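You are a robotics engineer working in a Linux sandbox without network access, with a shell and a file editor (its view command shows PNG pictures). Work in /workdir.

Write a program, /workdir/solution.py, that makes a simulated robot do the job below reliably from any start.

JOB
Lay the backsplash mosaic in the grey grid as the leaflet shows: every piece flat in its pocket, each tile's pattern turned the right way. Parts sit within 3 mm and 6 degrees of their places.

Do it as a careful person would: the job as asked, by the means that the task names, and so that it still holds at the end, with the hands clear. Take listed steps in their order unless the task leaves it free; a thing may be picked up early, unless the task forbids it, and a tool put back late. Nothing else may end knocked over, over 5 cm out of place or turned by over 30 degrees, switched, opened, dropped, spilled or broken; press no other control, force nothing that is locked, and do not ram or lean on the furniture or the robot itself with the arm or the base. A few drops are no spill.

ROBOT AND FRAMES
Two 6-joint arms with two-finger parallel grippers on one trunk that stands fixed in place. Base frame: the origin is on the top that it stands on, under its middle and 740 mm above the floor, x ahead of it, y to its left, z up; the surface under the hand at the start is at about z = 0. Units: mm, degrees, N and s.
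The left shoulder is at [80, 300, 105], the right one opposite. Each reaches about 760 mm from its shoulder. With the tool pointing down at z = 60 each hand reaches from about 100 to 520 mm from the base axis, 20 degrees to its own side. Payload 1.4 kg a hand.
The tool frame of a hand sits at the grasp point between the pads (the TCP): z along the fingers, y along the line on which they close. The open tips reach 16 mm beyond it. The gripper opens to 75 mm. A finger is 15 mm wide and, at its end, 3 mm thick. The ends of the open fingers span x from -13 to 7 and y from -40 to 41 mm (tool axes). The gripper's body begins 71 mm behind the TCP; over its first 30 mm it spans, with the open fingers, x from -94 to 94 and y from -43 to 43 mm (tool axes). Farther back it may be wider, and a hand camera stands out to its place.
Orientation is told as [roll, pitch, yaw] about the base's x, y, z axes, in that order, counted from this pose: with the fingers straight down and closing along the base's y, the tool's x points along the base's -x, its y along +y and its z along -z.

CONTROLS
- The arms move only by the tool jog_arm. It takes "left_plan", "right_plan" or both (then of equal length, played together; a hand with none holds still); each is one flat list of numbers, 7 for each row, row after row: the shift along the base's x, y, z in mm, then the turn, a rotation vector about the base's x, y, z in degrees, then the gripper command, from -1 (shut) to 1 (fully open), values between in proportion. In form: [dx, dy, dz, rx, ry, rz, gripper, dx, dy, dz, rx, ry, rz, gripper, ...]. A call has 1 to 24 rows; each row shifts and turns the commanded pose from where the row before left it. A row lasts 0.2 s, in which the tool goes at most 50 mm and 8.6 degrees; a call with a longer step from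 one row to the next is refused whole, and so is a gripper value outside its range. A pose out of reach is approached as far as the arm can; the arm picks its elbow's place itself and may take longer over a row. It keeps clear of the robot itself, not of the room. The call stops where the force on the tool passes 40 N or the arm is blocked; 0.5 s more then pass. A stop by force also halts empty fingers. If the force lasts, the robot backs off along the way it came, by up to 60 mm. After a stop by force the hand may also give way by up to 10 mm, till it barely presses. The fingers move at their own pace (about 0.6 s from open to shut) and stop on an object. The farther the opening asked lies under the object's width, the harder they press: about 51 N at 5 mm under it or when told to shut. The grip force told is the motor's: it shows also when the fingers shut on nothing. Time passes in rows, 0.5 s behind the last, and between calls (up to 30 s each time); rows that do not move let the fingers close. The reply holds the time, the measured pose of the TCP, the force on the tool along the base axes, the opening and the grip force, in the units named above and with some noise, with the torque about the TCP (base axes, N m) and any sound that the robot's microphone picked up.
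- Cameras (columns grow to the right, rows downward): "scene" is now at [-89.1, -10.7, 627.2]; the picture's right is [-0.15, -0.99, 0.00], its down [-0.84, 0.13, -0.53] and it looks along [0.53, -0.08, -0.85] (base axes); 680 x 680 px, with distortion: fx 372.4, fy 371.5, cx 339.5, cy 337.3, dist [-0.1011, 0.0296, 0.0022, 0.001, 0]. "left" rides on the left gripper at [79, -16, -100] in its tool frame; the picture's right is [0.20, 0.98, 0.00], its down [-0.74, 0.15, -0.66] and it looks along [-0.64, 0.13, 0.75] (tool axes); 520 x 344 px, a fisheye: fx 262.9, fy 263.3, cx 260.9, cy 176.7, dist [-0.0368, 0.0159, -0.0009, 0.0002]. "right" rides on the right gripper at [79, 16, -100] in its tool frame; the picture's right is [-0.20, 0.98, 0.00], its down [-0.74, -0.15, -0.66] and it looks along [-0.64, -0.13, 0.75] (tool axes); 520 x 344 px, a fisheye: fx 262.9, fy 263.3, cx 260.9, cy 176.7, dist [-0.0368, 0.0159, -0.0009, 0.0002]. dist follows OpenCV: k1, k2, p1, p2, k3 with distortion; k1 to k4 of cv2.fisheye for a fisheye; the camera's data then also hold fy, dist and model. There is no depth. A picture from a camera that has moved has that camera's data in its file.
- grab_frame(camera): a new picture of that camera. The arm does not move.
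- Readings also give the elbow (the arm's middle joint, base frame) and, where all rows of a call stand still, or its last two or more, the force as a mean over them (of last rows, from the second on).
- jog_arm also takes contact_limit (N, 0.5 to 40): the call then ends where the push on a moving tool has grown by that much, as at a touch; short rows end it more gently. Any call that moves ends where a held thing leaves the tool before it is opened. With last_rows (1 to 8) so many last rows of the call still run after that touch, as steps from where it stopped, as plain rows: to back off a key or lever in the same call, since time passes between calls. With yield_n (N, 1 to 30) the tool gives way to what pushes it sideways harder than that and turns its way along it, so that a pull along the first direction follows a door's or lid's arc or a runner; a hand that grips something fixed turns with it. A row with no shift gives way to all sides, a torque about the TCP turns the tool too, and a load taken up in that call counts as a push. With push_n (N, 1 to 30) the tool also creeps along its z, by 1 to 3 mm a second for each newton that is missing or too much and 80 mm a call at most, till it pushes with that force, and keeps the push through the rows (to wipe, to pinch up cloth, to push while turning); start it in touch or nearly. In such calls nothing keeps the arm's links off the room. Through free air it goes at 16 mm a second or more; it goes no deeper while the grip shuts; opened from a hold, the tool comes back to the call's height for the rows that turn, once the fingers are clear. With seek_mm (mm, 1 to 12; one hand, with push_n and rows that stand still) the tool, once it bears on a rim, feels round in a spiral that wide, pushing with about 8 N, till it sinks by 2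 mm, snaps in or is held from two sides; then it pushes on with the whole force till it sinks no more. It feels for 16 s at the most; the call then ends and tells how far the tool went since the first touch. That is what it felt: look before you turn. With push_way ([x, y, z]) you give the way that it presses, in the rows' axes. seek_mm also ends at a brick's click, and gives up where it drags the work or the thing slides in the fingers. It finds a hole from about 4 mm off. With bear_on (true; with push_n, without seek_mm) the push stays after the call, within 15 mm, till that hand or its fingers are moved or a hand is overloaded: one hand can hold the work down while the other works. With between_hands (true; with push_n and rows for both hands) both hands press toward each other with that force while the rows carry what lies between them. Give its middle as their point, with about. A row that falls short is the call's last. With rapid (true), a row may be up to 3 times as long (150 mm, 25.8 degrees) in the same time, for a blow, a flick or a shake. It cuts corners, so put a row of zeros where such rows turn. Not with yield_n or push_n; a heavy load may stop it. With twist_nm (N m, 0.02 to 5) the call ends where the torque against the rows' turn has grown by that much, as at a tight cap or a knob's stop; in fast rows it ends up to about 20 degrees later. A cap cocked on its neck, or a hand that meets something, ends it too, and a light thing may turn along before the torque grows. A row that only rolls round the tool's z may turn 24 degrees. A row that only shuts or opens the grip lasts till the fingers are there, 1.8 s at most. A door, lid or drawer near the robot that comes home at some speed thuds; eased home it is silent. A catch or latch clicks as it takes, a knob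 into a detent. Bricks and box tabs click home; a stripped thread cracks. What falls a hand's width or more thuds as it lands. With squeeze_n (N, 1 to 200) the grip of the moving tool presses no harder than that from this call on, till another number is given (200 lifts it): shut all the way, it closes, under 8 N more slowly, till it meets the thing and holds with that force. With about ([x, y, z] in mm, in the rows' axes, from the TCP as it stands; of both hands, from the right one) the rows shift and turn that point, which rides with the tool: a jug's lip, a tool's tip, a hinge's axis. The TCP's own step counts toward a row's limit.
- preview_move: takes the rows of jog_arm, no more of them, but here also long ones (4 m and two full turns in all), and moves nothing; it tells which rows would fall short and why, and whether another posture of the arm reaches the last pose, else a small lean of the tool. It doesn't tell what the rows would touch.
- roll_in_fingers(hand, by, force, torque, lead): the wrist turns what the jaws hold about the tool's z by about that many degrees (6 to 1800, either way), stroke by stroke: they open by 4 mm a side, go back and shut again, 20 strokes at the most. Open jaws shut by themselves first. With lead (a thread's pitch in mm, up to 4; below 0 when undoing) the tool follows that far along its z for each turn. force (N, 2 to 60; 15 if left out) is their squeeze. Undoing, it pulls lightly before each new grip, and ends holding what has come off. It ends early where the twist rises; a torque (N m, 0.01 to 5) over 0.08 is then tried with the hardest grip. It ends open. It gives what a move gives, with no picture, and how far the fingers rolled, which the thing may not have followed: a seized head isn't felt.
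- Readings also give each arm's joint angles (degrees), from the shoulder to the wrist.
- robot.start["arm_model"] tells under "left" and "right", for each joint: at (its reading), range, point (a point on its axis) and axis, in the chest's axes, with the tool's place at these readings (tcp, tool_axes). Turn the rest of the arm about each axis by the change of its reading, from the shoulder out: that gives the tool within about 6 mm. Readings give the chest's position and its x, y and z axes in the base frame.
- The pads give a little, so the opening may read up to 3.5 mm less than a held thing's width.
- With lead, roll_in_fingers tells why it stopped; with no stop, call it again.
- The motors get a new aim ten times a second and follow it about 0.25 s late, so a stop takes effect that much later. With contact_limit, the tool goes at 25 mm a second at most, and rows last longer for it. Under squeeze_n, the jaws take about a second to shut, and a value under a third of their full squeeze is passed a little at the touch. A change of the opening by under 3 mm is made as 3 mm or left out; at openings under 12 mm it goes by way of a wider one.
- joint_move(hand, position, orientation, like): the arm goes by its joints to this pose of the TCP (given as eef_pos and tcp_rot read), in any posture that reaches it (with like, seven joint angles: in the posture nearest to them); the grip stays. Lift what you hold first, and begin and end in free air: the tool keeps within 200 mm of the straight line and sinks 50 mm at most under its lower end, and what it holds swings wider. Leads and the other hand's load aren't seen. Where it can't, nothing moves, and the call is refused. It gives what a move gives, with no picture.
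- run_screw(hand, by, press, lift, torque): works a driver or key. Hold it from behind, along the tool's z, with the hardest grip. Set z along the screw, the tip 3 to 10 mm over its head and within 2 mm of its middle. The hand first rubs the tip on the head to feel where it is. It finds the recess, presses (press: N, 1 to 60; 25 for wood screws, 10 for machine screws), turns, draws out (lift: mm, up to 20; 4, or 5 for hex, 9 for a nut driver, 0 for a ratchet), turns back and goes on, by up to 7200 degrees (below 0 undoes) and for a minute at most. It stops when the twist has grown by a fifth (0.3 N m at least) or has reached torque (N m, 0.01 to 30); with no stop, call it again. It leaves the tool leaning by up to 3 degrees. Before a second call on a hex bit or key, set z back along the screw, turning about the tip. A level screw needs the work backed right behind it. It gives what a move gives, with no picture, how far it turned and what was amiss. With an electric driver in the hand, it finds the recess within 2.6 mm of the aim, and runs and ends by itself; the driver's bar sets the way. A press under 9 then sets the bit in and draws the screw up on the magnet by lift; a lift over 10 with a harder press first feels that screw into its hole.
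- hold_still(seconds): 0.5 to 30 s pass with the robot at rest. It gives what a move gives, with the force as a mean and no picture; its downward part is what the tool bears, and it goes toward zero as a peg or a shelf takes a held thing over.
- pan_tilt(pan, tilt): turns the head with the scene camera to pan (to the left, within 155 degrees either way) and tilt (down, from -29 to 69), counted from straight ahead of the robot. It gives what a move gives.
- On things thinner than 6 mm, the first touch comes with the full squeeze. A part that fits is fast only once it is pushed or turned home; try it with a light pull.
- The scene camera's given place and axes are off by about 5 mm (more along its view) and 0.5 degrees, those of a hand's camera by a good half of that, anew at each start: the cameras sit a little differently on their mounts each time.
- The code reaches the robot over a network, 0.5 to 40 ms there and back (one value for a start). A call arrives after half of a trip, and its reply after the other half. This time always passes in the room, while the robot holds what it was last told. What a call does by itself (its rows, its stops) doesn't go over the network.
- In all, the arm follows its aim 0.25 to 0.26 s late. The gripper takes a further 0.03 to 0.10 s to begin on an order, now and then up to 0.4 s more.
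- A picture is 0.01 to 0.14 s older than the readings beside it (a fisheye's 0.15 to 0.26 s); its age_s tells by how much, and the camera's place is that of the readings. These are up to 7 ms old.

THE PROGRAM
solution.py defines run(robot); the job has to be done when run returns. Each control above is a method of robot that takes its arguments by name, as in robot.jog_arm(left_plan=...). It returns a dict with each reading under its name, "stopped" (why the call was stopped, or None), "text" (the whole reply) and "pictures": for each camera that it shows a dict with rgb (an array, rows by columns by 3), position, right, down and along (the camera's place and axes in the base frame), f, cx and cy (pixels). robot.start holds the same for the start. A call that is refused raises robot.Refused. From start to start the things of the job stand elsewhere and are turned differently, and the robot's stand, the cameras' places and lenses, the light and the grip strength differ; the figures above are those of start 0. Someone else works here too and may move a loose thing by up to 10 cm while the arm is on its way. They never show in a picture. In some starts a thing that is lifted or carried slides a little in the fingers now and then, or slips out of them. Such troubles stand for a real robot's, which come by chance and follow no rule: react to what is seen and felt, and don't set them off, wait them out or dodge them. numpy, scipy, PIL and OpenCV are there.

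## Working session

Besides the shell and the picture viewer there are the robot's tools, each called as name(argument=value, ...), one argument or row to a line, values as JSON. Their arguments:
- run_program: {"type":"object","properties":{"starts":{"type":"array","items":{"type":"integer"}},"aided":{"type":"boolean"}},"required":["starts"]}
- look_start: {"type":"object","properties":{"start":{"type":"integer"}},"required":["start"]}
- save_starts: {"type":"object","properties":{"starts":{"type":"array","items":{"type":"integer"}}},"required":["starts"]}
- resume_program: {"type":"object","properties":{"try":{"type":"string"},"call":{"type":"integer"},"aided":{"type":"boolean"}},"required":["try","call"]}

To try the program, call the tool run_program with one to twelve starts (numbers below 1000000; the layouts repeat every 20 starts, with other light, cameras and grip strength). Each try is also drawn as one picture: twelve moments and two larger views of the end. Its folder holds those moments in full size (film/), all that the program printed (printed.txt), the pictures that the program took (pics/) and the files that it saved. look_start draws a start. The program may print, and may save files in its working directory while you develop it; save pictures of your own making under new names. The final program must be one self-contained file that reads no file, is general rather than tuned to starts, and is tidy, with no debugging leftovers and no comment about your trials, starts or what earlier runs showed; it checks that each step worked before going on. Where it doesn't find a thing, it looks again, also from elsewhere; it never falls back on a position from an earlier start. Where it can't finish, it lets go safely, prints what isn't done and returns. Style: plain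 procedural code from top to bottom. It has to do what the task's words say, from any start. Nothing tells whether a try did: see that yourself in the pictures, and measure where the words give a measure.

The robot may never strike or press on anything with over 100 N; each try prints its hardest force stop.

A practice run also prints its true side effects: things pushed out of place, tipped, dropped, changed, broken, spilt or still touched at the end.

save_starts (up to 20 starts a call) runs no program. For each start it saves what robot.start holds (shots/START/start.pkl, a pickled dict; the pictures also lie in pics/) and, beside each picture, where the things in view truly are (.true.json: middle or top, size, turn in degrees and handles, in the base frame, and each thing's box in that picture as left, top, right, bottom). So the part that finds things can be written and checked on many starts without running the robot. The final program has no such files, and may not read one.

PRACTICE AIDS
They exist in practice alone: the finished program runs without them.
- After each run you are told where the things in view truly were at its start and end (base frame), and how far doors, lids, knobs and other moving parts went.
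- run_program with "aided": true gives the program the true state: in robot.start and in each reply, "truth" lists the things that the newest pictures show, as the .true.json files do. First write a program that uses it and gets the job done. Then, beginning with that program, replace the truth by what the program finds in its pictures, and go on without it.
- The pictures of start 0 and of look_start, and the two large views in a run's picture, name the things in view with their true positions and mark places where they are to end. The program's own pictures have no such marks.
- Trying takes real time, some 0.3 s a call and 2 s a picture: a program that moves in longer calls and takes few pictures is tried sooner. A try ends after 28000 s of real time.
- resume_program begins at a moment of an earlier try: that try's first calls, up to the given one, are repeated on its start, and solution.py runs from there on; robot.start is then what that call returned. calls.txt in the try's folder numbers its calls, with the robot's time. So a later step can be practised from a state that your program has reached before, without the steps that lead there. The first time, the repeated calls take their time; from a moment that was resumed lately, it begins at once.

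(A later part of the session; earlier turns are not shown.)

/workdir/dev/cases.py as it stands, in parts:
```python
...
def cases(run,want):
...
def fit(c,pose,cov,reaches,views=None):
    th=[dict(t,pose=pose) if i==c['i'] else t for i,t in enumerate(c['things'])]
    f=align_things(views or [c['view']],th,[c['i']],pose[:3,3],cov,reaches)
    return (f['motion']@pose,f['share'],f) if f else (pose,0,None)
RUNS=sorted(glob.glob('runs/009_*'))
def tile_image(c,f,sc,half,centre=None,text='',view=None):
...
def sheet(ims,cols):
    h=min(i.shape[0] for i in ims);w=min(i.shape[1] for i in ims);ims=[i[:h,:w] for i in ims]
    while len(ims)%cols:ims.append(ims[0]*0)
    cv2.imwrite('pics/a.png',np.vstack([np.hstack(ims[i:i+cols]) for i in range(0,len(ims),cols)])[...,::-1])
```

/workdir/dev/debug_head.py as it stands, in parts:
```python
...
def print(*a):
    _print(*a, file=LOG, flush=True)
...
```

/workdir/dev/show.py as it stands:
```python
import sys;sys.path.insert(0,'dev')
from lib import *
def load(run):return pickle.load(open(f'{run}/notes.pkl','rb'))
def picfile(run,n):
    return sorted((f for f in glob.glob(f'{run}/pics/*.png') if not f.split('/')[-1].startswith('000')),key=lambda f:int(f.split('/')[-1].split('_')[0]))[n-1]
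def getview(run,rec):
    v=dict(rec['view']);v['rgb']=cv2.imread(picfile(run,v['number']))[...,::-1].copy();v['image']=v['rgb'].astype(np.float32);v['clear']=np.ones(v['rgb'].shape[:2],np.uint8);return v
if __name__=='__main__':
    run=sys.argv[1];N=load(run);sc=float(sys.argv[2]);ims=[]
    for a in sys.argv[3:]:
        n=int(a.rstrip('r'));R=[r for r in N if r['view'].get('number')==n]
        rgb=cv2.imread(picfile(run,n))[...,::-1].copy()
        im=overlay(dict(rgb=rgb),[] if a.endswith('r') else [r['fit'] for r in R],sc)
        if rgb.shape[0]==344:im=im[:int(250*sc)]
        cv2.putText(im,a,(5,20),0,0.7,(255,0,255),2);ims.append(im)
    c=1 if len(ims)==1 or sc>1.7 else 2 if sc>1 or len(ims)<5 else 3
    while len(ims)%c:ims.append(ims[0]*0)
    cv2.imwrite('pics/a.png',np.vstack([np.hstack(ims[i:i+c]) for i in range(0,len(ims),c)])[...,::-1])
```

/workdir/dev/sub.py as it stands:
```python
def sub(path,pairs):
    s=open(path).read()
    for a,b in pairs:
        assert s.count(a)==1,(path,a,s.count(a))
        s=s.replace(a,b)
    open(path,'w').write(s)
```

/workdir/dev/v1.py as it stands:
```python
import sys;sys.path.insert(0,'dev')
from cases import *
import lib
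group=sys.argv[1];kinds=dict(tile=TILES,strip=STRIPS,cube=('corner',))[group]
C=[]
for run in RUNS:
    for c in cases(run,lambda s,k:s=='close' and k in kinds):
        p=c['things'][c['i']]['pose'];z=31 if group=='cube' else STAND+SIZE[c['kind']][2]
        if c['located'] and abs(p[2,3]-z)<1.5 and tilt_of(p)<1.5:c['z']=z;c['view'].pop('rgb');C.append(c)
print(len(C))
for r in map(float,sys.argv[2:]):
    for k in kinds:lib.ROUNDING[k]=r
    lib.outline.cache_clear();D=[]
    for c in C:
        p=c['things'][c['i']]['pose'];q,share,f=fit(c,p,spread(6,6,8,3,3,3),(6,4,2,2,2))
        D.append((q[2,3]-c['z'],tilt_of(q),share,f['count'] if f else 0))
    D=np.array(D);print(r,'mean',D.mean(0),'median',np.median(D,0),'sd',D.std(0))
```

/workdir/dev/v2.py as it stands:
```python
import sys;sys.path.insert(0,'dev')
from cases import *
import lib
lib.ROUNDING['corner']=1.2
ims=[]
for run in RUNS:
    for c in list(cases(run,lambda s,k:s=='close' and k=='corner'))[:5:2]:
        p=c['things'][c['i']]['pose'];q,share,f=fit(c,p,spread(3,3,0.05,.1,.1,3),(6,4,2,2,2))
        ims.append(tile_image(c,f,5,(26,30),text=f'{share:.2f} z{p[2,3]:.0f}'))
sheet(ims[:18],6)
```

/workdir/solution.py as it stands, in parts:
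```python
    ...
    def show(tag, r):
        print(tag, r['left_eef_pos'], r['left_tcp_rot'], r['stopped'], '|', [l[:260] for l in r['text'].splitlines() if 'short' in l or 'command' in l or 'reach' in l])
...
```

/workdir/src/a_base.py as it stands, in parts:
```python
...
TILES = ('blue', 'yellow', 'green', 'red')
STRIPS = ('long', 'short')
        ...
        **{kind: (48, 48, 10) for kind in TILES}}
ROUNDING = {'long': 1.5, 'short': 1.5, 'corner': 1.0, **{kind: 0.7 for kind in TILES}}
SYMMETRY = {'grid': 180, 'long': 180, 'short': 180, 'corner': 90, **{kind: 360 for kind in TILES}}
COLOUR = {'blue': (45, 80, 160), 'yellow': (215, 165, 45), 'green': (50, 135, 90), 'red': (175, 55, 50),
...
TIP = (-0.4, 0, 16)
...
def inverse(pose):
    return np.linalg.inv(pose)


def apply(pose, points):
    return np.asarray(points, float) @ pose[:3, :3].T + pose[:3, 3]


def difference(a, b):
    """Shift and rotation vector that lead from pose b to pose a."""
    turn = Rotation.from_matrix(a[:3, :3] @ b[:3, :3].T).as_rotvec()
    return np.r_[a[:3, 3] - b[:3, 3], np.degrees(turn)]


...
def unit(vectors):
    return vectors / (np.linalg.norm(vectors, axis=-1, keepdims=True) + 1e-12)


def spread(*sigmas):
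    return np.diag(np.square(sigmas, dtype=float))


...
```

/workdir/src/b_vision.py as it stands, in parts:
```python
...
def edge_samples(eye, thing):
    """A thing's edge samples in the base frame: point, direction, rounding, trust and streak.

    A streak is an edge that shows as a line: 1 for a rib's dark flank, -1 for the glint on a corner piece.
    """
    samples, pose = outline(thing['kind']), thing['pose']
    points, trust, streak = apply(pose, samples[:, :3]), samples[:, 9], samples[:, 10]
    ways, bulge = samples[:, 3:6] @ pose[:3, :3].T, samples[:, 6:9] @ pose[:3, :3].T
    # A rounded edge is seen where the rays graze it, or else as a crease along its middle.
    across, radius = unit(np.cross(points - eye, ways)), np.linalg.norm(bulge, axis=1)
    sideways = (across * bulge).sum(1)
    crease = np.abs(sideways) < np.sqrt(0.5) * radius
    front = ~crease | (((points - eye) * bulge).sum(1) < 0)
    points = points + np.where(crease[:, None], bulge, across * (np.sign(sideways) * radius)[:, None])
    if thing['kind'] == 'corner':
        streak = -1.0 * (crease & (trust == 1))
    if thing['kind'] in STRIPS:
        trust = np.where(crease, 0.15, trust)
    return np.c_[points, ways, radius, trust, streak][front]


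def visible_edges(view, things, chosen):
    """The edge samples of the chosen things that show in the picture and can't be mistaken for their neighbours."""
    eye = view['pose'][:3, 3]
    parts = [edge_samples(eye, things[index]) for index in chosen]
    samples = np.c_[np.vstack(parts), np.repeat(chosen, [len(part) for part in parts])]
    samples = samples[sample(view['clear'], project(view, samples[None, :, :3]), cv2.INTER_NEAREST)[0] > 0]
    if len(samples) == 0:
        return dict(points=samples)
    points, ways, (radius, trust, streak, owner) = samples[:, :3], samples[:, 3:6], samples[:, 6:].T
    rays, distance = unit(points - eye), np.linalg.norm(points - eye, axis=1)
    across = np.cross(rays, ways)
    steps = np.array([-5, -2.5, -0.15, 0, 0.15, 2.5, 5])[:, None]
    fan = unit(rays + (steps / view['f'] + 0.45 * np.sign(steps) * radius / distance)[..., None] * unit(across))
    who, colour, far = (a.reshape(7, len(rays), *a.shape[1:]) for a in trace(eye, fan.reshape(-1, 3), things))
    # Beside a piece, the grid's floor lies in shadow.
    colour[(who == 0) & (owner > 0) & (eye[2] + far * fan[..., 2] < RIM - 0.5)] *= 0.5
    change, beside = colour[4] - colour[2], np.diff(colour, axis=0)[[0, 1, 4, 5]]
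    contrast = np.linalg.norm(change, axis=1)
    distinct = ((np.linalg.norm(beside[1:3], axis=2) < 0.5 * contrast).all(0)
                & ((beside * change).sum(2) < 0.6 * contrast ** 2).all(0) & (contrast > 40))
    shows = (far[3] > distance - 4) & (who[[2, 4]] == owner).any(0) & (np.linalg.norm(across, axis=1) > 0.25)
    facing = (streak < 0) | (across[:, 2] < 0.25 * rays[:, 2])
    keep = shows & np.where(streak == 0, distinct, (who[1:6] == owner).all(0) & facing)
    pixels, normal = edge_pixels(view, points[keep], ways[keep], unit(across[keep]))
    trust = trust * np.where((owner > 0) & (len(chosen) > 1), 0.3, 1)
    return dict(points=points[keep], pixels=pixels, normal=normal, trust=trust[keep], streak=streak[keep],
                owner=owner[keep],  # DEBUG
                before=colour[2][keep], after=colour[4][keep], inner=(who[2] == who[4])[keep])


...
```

View /workdir/pics/a.png

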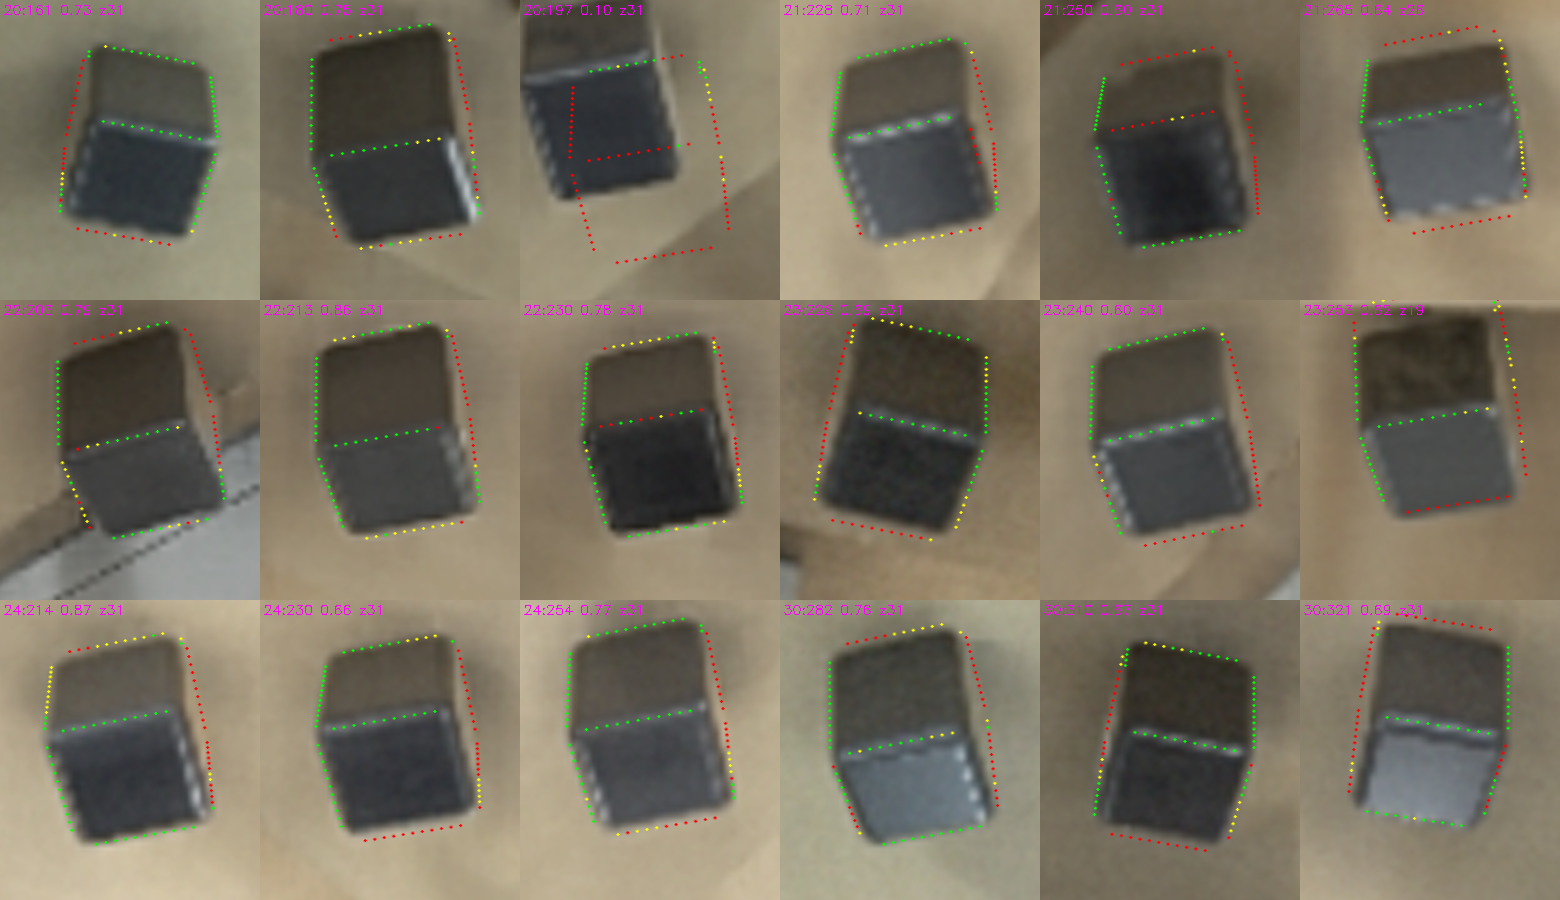

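```bash
cd /workdir && cat > /tmp/e2.py <<'E'
import sys;sys.path.insert(0,'dev')
from sub import sub
s=open('src/b_vision.py').read()
a=s.index('    # A rounded edge is seen');b=s.index('def visible_edges')
s=s[:a]+'''    # A rounded edge is seen where the rays graze it, or else as a crease along its middle.
    across, radius = unit(np.cross(points - eye, ways)), np.linalg.norm(bulge, axis=1)
    sideways, forward = (across * bulge).sum(1), (np.cross(across, ways) * bulge).sum(1)
    angle = np.degrees(np.arctan2(np.abs(sideways), forward)) * (radius > 0)
    crease, sheen = angle < 45, SHEEN * (thing['kind'] == 'corner')
    points = points + np.where(crease[:, None], bulge, across * (np.sign(sideways) * (radius - sheen))[:, None])
    if thing['kind'] == 'corner':
        streak = -1.0 * (crease & (trust == 1))
    if thing['kind'] in STRIPS:
        trust = np.where(crease, 0.15, trust)
    # A face that is seen very obliquely mirrors the background, so its far edge doesn't show.
    return np.c_[points, ways, radius, trust, streak][angle < 120]


'''+s[b:]
open('src/b_vision.py','w').write(s)
sub('src/a_base.py',[("ROUNDING = {'long': 1.5, 'short': 1.5, 'corner': 1.0, **{kind: 0.7 for kind in TILES}}\n","ROUNDING = {'long': 1.5, 'short': 1.5, 'corner': 1.2, **{kind: 0.8 for kind in TILES}}\nSHEEN = 0.35  # by how much its glossy rim makes a dark corner piece look smaller\n")])
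E
python3 /tmp/e2.py; python3 dev/v1.py strip 1 1.5 2 3 & python3 dev/v1.py cube 0.8 1.2 1.6 2.0; wait; python3 dev/v2.py
```

```text
15
0.8 mean [-0.13  0.44  0.9  13.  ] median [-0.21  0.23  1.   13.  ] sd [0.78 0.4  0.22 3.03]
1.2 mean [ 0.34  0.47  0.86 24.6 ] median [ 0.14  0.39  0.96 23.  ] sd [2.17 0.34 0.22 8.46]
1.6 mean [ 0.88  0.68  0.89 30.33] median [ 0.88  0.52  1.   34.  ] sd [2.42 0.53 0.21 8.36]
2.0 mean [ 1.01  0.7   0.88 31.47] median [ 1.56  0.58  1.   33.  ] sd [1.65 0.47 0.21 8.07]
19
1.0 mean [  2.54   0.58   0.99 122.53] median [  2.75   0.52   0.99 124.  ] sd [1.43 0.36 0.02 3.42]
1.5 mean [  3.96   0.78   0.99 119.79] median [  4.14   0.74   0.99 121.  ] sd [1.35 0.38 0.02 3.61]
2.0 mean [  5.31   1.09   0.98 119.  ] median [  5.49   1.04   0.99 120.  ] sd [1.35 0.41 0.02 4.12]
3.0 mean [  7.89   1.72   0.98 109.  ] median [  7.9    1.83   0.99 112.  ] sd [1.4  0.41 0.03 7.  ]
```

View /workdir/pics/a.png

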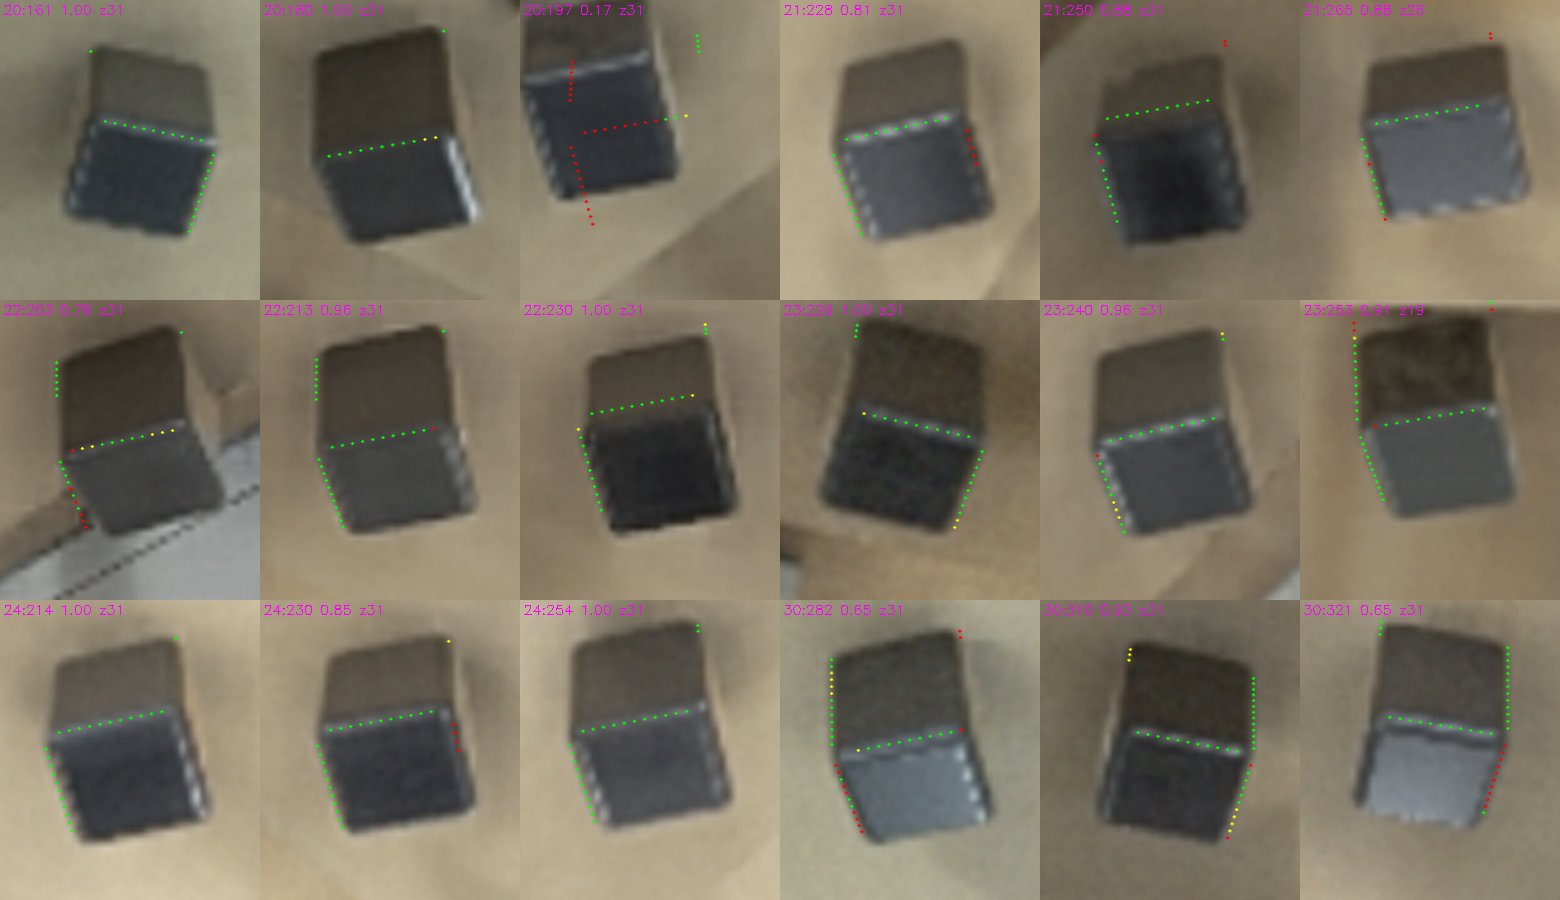

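```bash
cd /workdir && cat > /tmp/e3.py <<'E'
import sys;sys.path.insert(0,'dev')
from sub import sub
sub('src/b_vision.py',[
("""    if thing['kind'] in STRIPS:
        trust = np.where(crease, 0.15, trust)
    # A face that is seen very obliquely mirrors the background, so its far edge doesn't show.
    return np.c_[points, ways, radius, trust, streak][angle < 120]
""","""    # A face that is seen very obliquely mirrors the background, so its far edge doesn't show; nor do a strip's creases.
    return np.c_[points, ways, 0.45 * radius + sheen, trust, streak][(angle < 120) & ~(crease & (thing['kind'] in STRIPS))]
"""),
("point, direction, rounding, trust and streak.","point, direction, depth in its box, trust and streak."),
("(radius, trust, streak, owner) = samples","(depth, trust, streak, owner) = samples"),
("0.45 * np.sign(steps) * radius / distance","np.sign(steps) * depth / distance"),
])
E
python3 /tmp/e3.py; python3 dev/v1.py cube 0.8 1.2 1.6 2.0; python3 dev/v2.py
```

```text
15
0.8 mean [-1.18  1.47  0.85 60.33] median [-1.28  1.29  0.92 64.  ] sd [ 2.02  0.96  0.21 12.1 ]
1.2 mean [-0.57  1.39  0.83 54.93] median [ 0.11  1.61  0.93 60.  ] sd [ 1.72  0.81  0.23 13.24]
1.6 mean [ 0.74  1.26  0.84 52.2 ] median [ 1.55  1.42  0.95 56.  ] sd [ 1.81  0.74  0.23 12.74]
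2.0 mean [ 2.05  1.22  0.84 50.73] median [ 2.6   1.43  0.97 57.  ] sd [ 1.81  0.73  0.24 13.94]
```

View /workdir/pics/a.png

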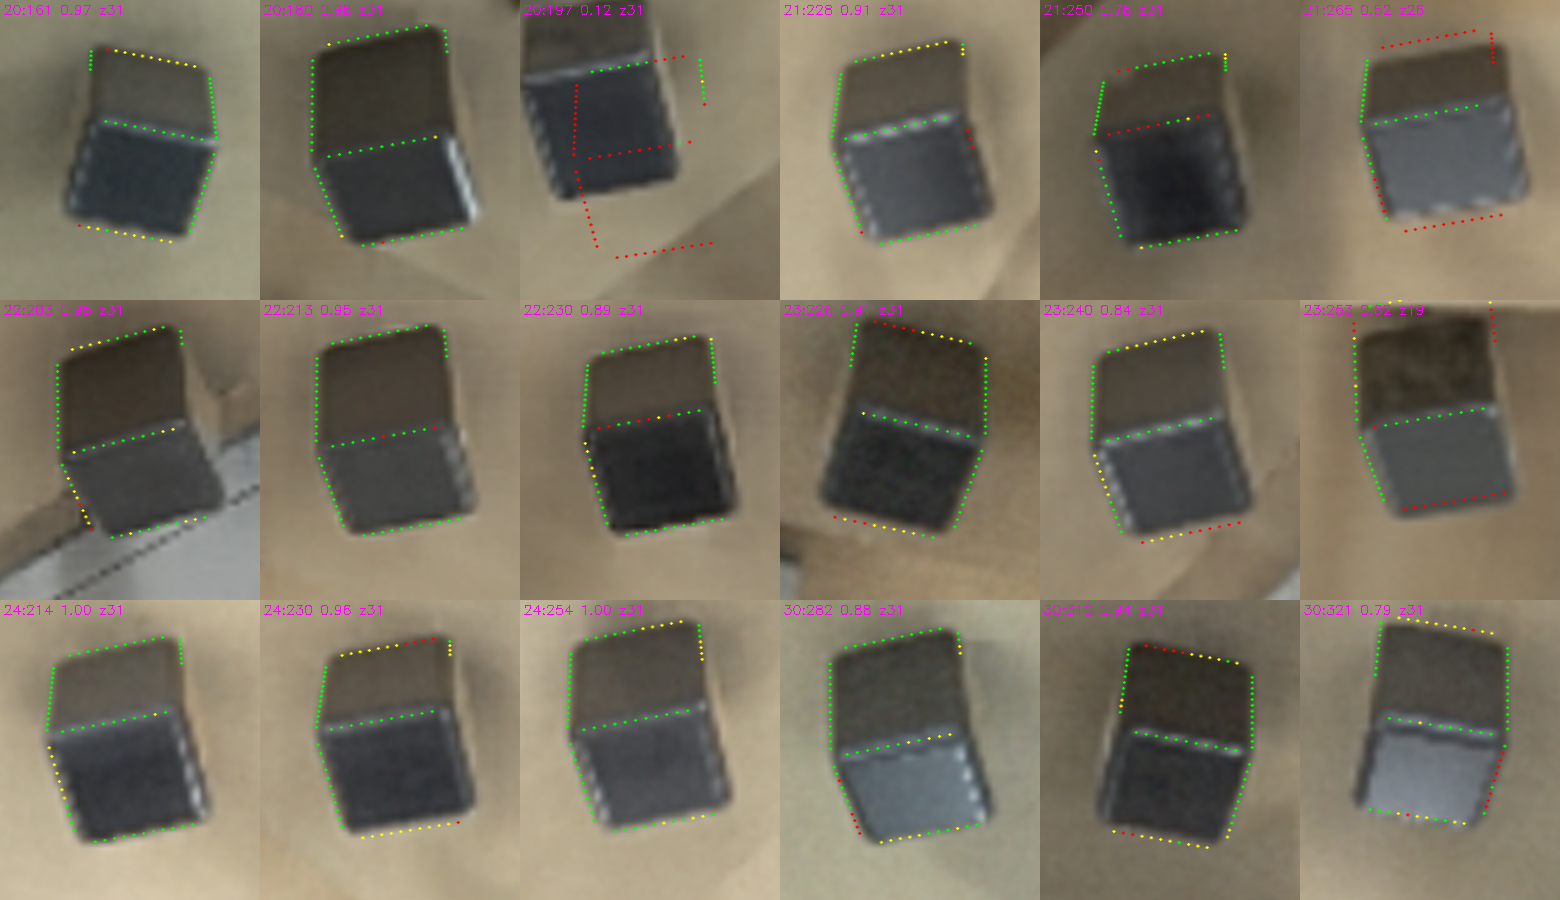

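```bash
cd /workdir && sed -i "s/'corner': 1.2, \*\*/'corner': 1.5, **/; s/^SHEEN = 0.35/SHEEN = 0.3/" src/a_base.py && cat > dev/v3.py <<'E'
import sys;sys.path.insert(0,'dev')
from cases import *
np.set_printoptions(precision=1,suppress=True,linewidth=200)
group=sys.argv[1];kinds=dict(tile=TILES,strip=STRIPS,cube=('corner',))[group];D=[];ims=[]
for run in RUNS:
    out=''
    for c in cases(run,lambda s,k:s=='hand' and k in kinds):
        tool=c['tool']
        if c['k']==1:was=inverse(tool)@c['things'][c['i']]['pose'];out+='\n'
        if c['k']>4 or not c['located']:continue
        axes=np.kron(np.eye(2),tool[:3,:3])
        q,share,f=fit(c,tool@was,axes@spread(1.5,0.3,0.6,0.5,1,0.3)@axes.T,(6,4,2,2))
        d=difference(inverse(tool)@q,was);D.append(np.r_[d,share,f['count'] if f else 0])
        if share<0.7 or np.abs(d/(2,0.6,1,1,1.5,0.6)).max()>1:
            out+=f" {c['n']}:k{c['k']} {share:.2f} {d}";ims.append(tile_image(c,f,3,(43,50),centre=apply(tool,TIP),text=f"k{c['k']} {share:.2f}"))
    print(run,'\n'.join(l for l in out.split('\n') if l)[:900])
D=np.array(D);np.set_printoptions(precision=2);print(len(D),'mean',D.mean(0),'sd',D.std(0),'\np5',np.percentile(D,5,0),'p95',np.percentile(D,95,0))
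if ims:sheet(ims[:18],6)
E
python3 dev/v3.py strip; python3 dev/v3.py tile | tail -8 | cut -c1-300;  python3 dev/v3.py cube
```

```text
runs/009_start20  145:k1 0.88 [-0.9  0.7  0.4 -0.1 -0.2 -0.3] 146:k2 0.83 [-0.4  0.6  0.5 -0.1 -0.5  0. ] 147:k3 0.81 [-0.9  1.4  1.1 -0.2 -1.6  0.6] 148:k4 0.33 [-0.5  1.1  0.9 -0.2 -0.7  0.3]
 156:k3 0.94 [-0.6  0.6  0.4 -0.1 -0.9  0.2]
runs/009_start21  149:k3 0.00 [-0.  0.  0. -0. -0.  0.]
 171:k2 0.00 [ 0.  0.  0. -0. -0. -0.]
runs/009_start22  171:k1 0.80 [-0.1  0.7  0.5 -0.1  0.1 -0.1] 172:k2 0.87 [-0.1  0.7  0.5 -0.1  0.1 -0.1] 173:k3 0.84 [ 0.2  0.6  0.6 -0.1 -0.2  0.2] 174:k4 0.84 [ 0.1  0.6  0.5 -0.1 -0.2  0.2]
 182:k1 0.98 [-1.3  1.   0.6 -0.1 -0.9 -0.1] 183:k2 0.89 [-0.8  0.9  0.7 -0.1 -1.2  0.3] 184:k3 1.00 [-1.1  1.   0.6 -0.2 -1.5  0.3]
 188:k2 0.00 [0. 0. 0. 0. 0. 0.]
 193:k1 0.62 [-0.4  0.3  0.2 -0.1  0.7 -0.5] 194:k2 0.00 [ 0.  0.  0.  0. -0.  0.]
runs/009_start23  149:k3 0.00 [ 0.  0.  0.  0. -0. -0.]
 164:k4 0.00 [ 0. -0.  0.  0.  0.  0.]
 169:k1 0.87 [ 0.3 -0.7  0.4  0.1 -2.4 -0. ]
 183:k1 0.68 [-0.5  0.2 -0.2 -0.5 -0.9 -0.3] 184:k2 0.59 [-0.1  0.2 -0.1 -0.6 -1.  -0.4]
 196:k3 1.00 [-3.8  0.8 -1.   0.2  2.7  0.3] 197:k4 0.65 [ 1.4  0.1  0.1 -0.3  1.2 -0.2]
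runs/009_start24  201:k1 0.43 [ 0.   0.1  0.1 -0.   0.5 -0.2]
runs/009_start30 
130 mean [-0.2   0.16  0.15 -0.   -0.03 -0.    0.88 36.35] sd [ 0.57  0.33  0.26  0.17  0.56  0.19  0.23 13.65] 
p5 [-1.16 -0.27 -0.16 -0.17 -0.92 -0.3   0.38  4.35] p95 [ 0.41  0.67  0.54  0.31  0.71  0.31  1.   48.  ]
runs/009_start21 
runs/009_start22  63:k3 0.95 [-0.2 -0.2 -0.4  0.  -1.6 -0.1]
runs/009_start23  89:k3 0.83 [ 0.2 -0.2  0.1 -0.4 -2.2  0.3] 90:k4 0.61 [ 1.2 -0.3 -0.2 -0.2 -0.9  0.1]
runs/009_start24  39:k3 0.69 [ 0.2 -0.2 -0.2  0.   1.3 -0. ]
 112:k1 0.34 [ 2.3 -0.2  0.   0.  -0.1 -0. ] 113:k2 0.36 [ 2.2 -0.3 -0.2  0.1 -0.2 -0. ] 114:k3 0.47 [ 2.4 -0.4 -0.6  0.2 -0.4 -0. ]
runs/009_start30  57:k3 0.88 [ 0.5  0.2 -0.5 -0.1 -1.7  0.1]
280 mean [ 0.06 -0.   -0.03 -0.01 -0.22  0.    0.94 94.24] sd [ 0.61  0.14  0.26  0.12  0.49  0.1   0.08 24.25] 
p5 [-0.98 -0.23 -0.44 -0.21 -1.02 -0.14  0.85 59.  ] p95 [  0.89   0.2    0.36   0.17   0.52   0.17   1.   140.  ]
runs/009_start20  165:k4 0.69 [ 0.1  0.  -0.1 -0.  -0.3  0. ]
 211:k1 0.52 [-0.4  0.  -0.1  0.  -0.  -0. ] 212:k2 0.49 [-0.2  0.  -0.   0.  -0.  -0. ] 213:k3 0.88 [-3.1  0.  -0.4  0.   0.1 -0. ] 214:k4 0.81 [-3.   0.  -0.4  0.   0.1 -0. ]
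runs/009_start21  263:k2 0.55 [-0.6  0.  -0.  -0.   0.   0. ]
 337:k1 0.41 [ 0.8  0.   0.1 -0.  -0.   0. ] 338:k2 0.55 [-1.8  0.  -0.1 -0.   0.3  0. ]
 341:k1 0.42 [ 1.3  0.   0.2 -0.  -0.1  0. ]
 345:k1 0.40 [ 0.4  0.   0.  -0.  -0.   0. ] 346:k2 0.58 [-2.3  0.  -0.2 -0.   0.2  0. ]
 352:k4 0.53 [-0.9 -0.  -0.1 -0.   0.   0. ]
runs/009_start22  218:k1 0.90 [ 3.1 -0.1  0.2  0.  -0.2 -0. ] 219:k2 0.90 [ 3.1 -0.   0.3  0.  -0.3 -0. ] 220:k3 0.65 [ 3.2 -0.   0.3 -0.  -0.3  0. ] 221:k4 0.69 [ 3.2 -0.   0.3 -0.  -0.3  0. ]
 234:k4 0.59 [ 0. -0.  0.  0. -0. -0.]
 241:k1 0.65 [-1.1 -0.  -0.2  0.  -0.3 -0. ]
runs/009_start23  228:k2 0.92 [-2.1  0.  -0.3 -0.   0.   0. ] 229:k3 0.92 [-2.1 -0.  -0.3 -0.   0.   0. ]
 254:k1 0.58 [-0.1  0.   0.  -0.  -0.   0. ] 255:k2 0.65 [-0.1  0.   0.  -0.  -0.   0. ]
 265:k1 0.53 [ 1.3  0.   0.1  0.  -0.1 -0. ] 266:k2 0.43 [ 1.   0.   0.1 -0.  -0.1  0. ] 267:k3 0.52 [-1.2  0.  -0.1  0.  -0.1 -0. ]
 272:k3 0.63 [-0.1  0.  -0.  -0.   0.   0. ] 273:k4 1.00 [ 2.3 -0.   0.3  0.   0.2 -0. ]
 278:k1 0.53 [ 1.5  0.   0.2 -0.  -0.1  0. ] 279:k2 0.55 [ 1.2  0.   0.1 -0.  -0.1  0. ] 280:k3 0.48 [ 1.   0.   0.1 -0.  -0.1  0. ]
runs/009_start24  264:k3 0.64 [-0.4 -0.  -0.1 -0.  -0.5  0. ]
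 268:k1 0.51 [-0.2 -0.  -0.  -0.  -0.1  0. ] 270:k3 0.50 [-0.3 -0.  -0.1 -0.  -0.2  0. ] 271:k4 0.56 [-0.3 -0.  -0.1 -0.  -0.5  0. ]
 284:k2 0.62 [ 0.5  0.   0.  -0.  -0.   0. ]
runs/009_start30 
103 mean [-0.27  0.01 -0.02 -0.01 -0.01  0.    0.79 18.38] sd [1.15 0.04 0.13 0.02 0.3  0.01 0.17 7.75] 
p5 [-1.77 -0.04 -0.24 -0.05 -0.5  -0.01  0.49  8.  ] p95 [ 1.46  0.07  0.24  0.02  0.56  0.02  1.   31.9 ]
```

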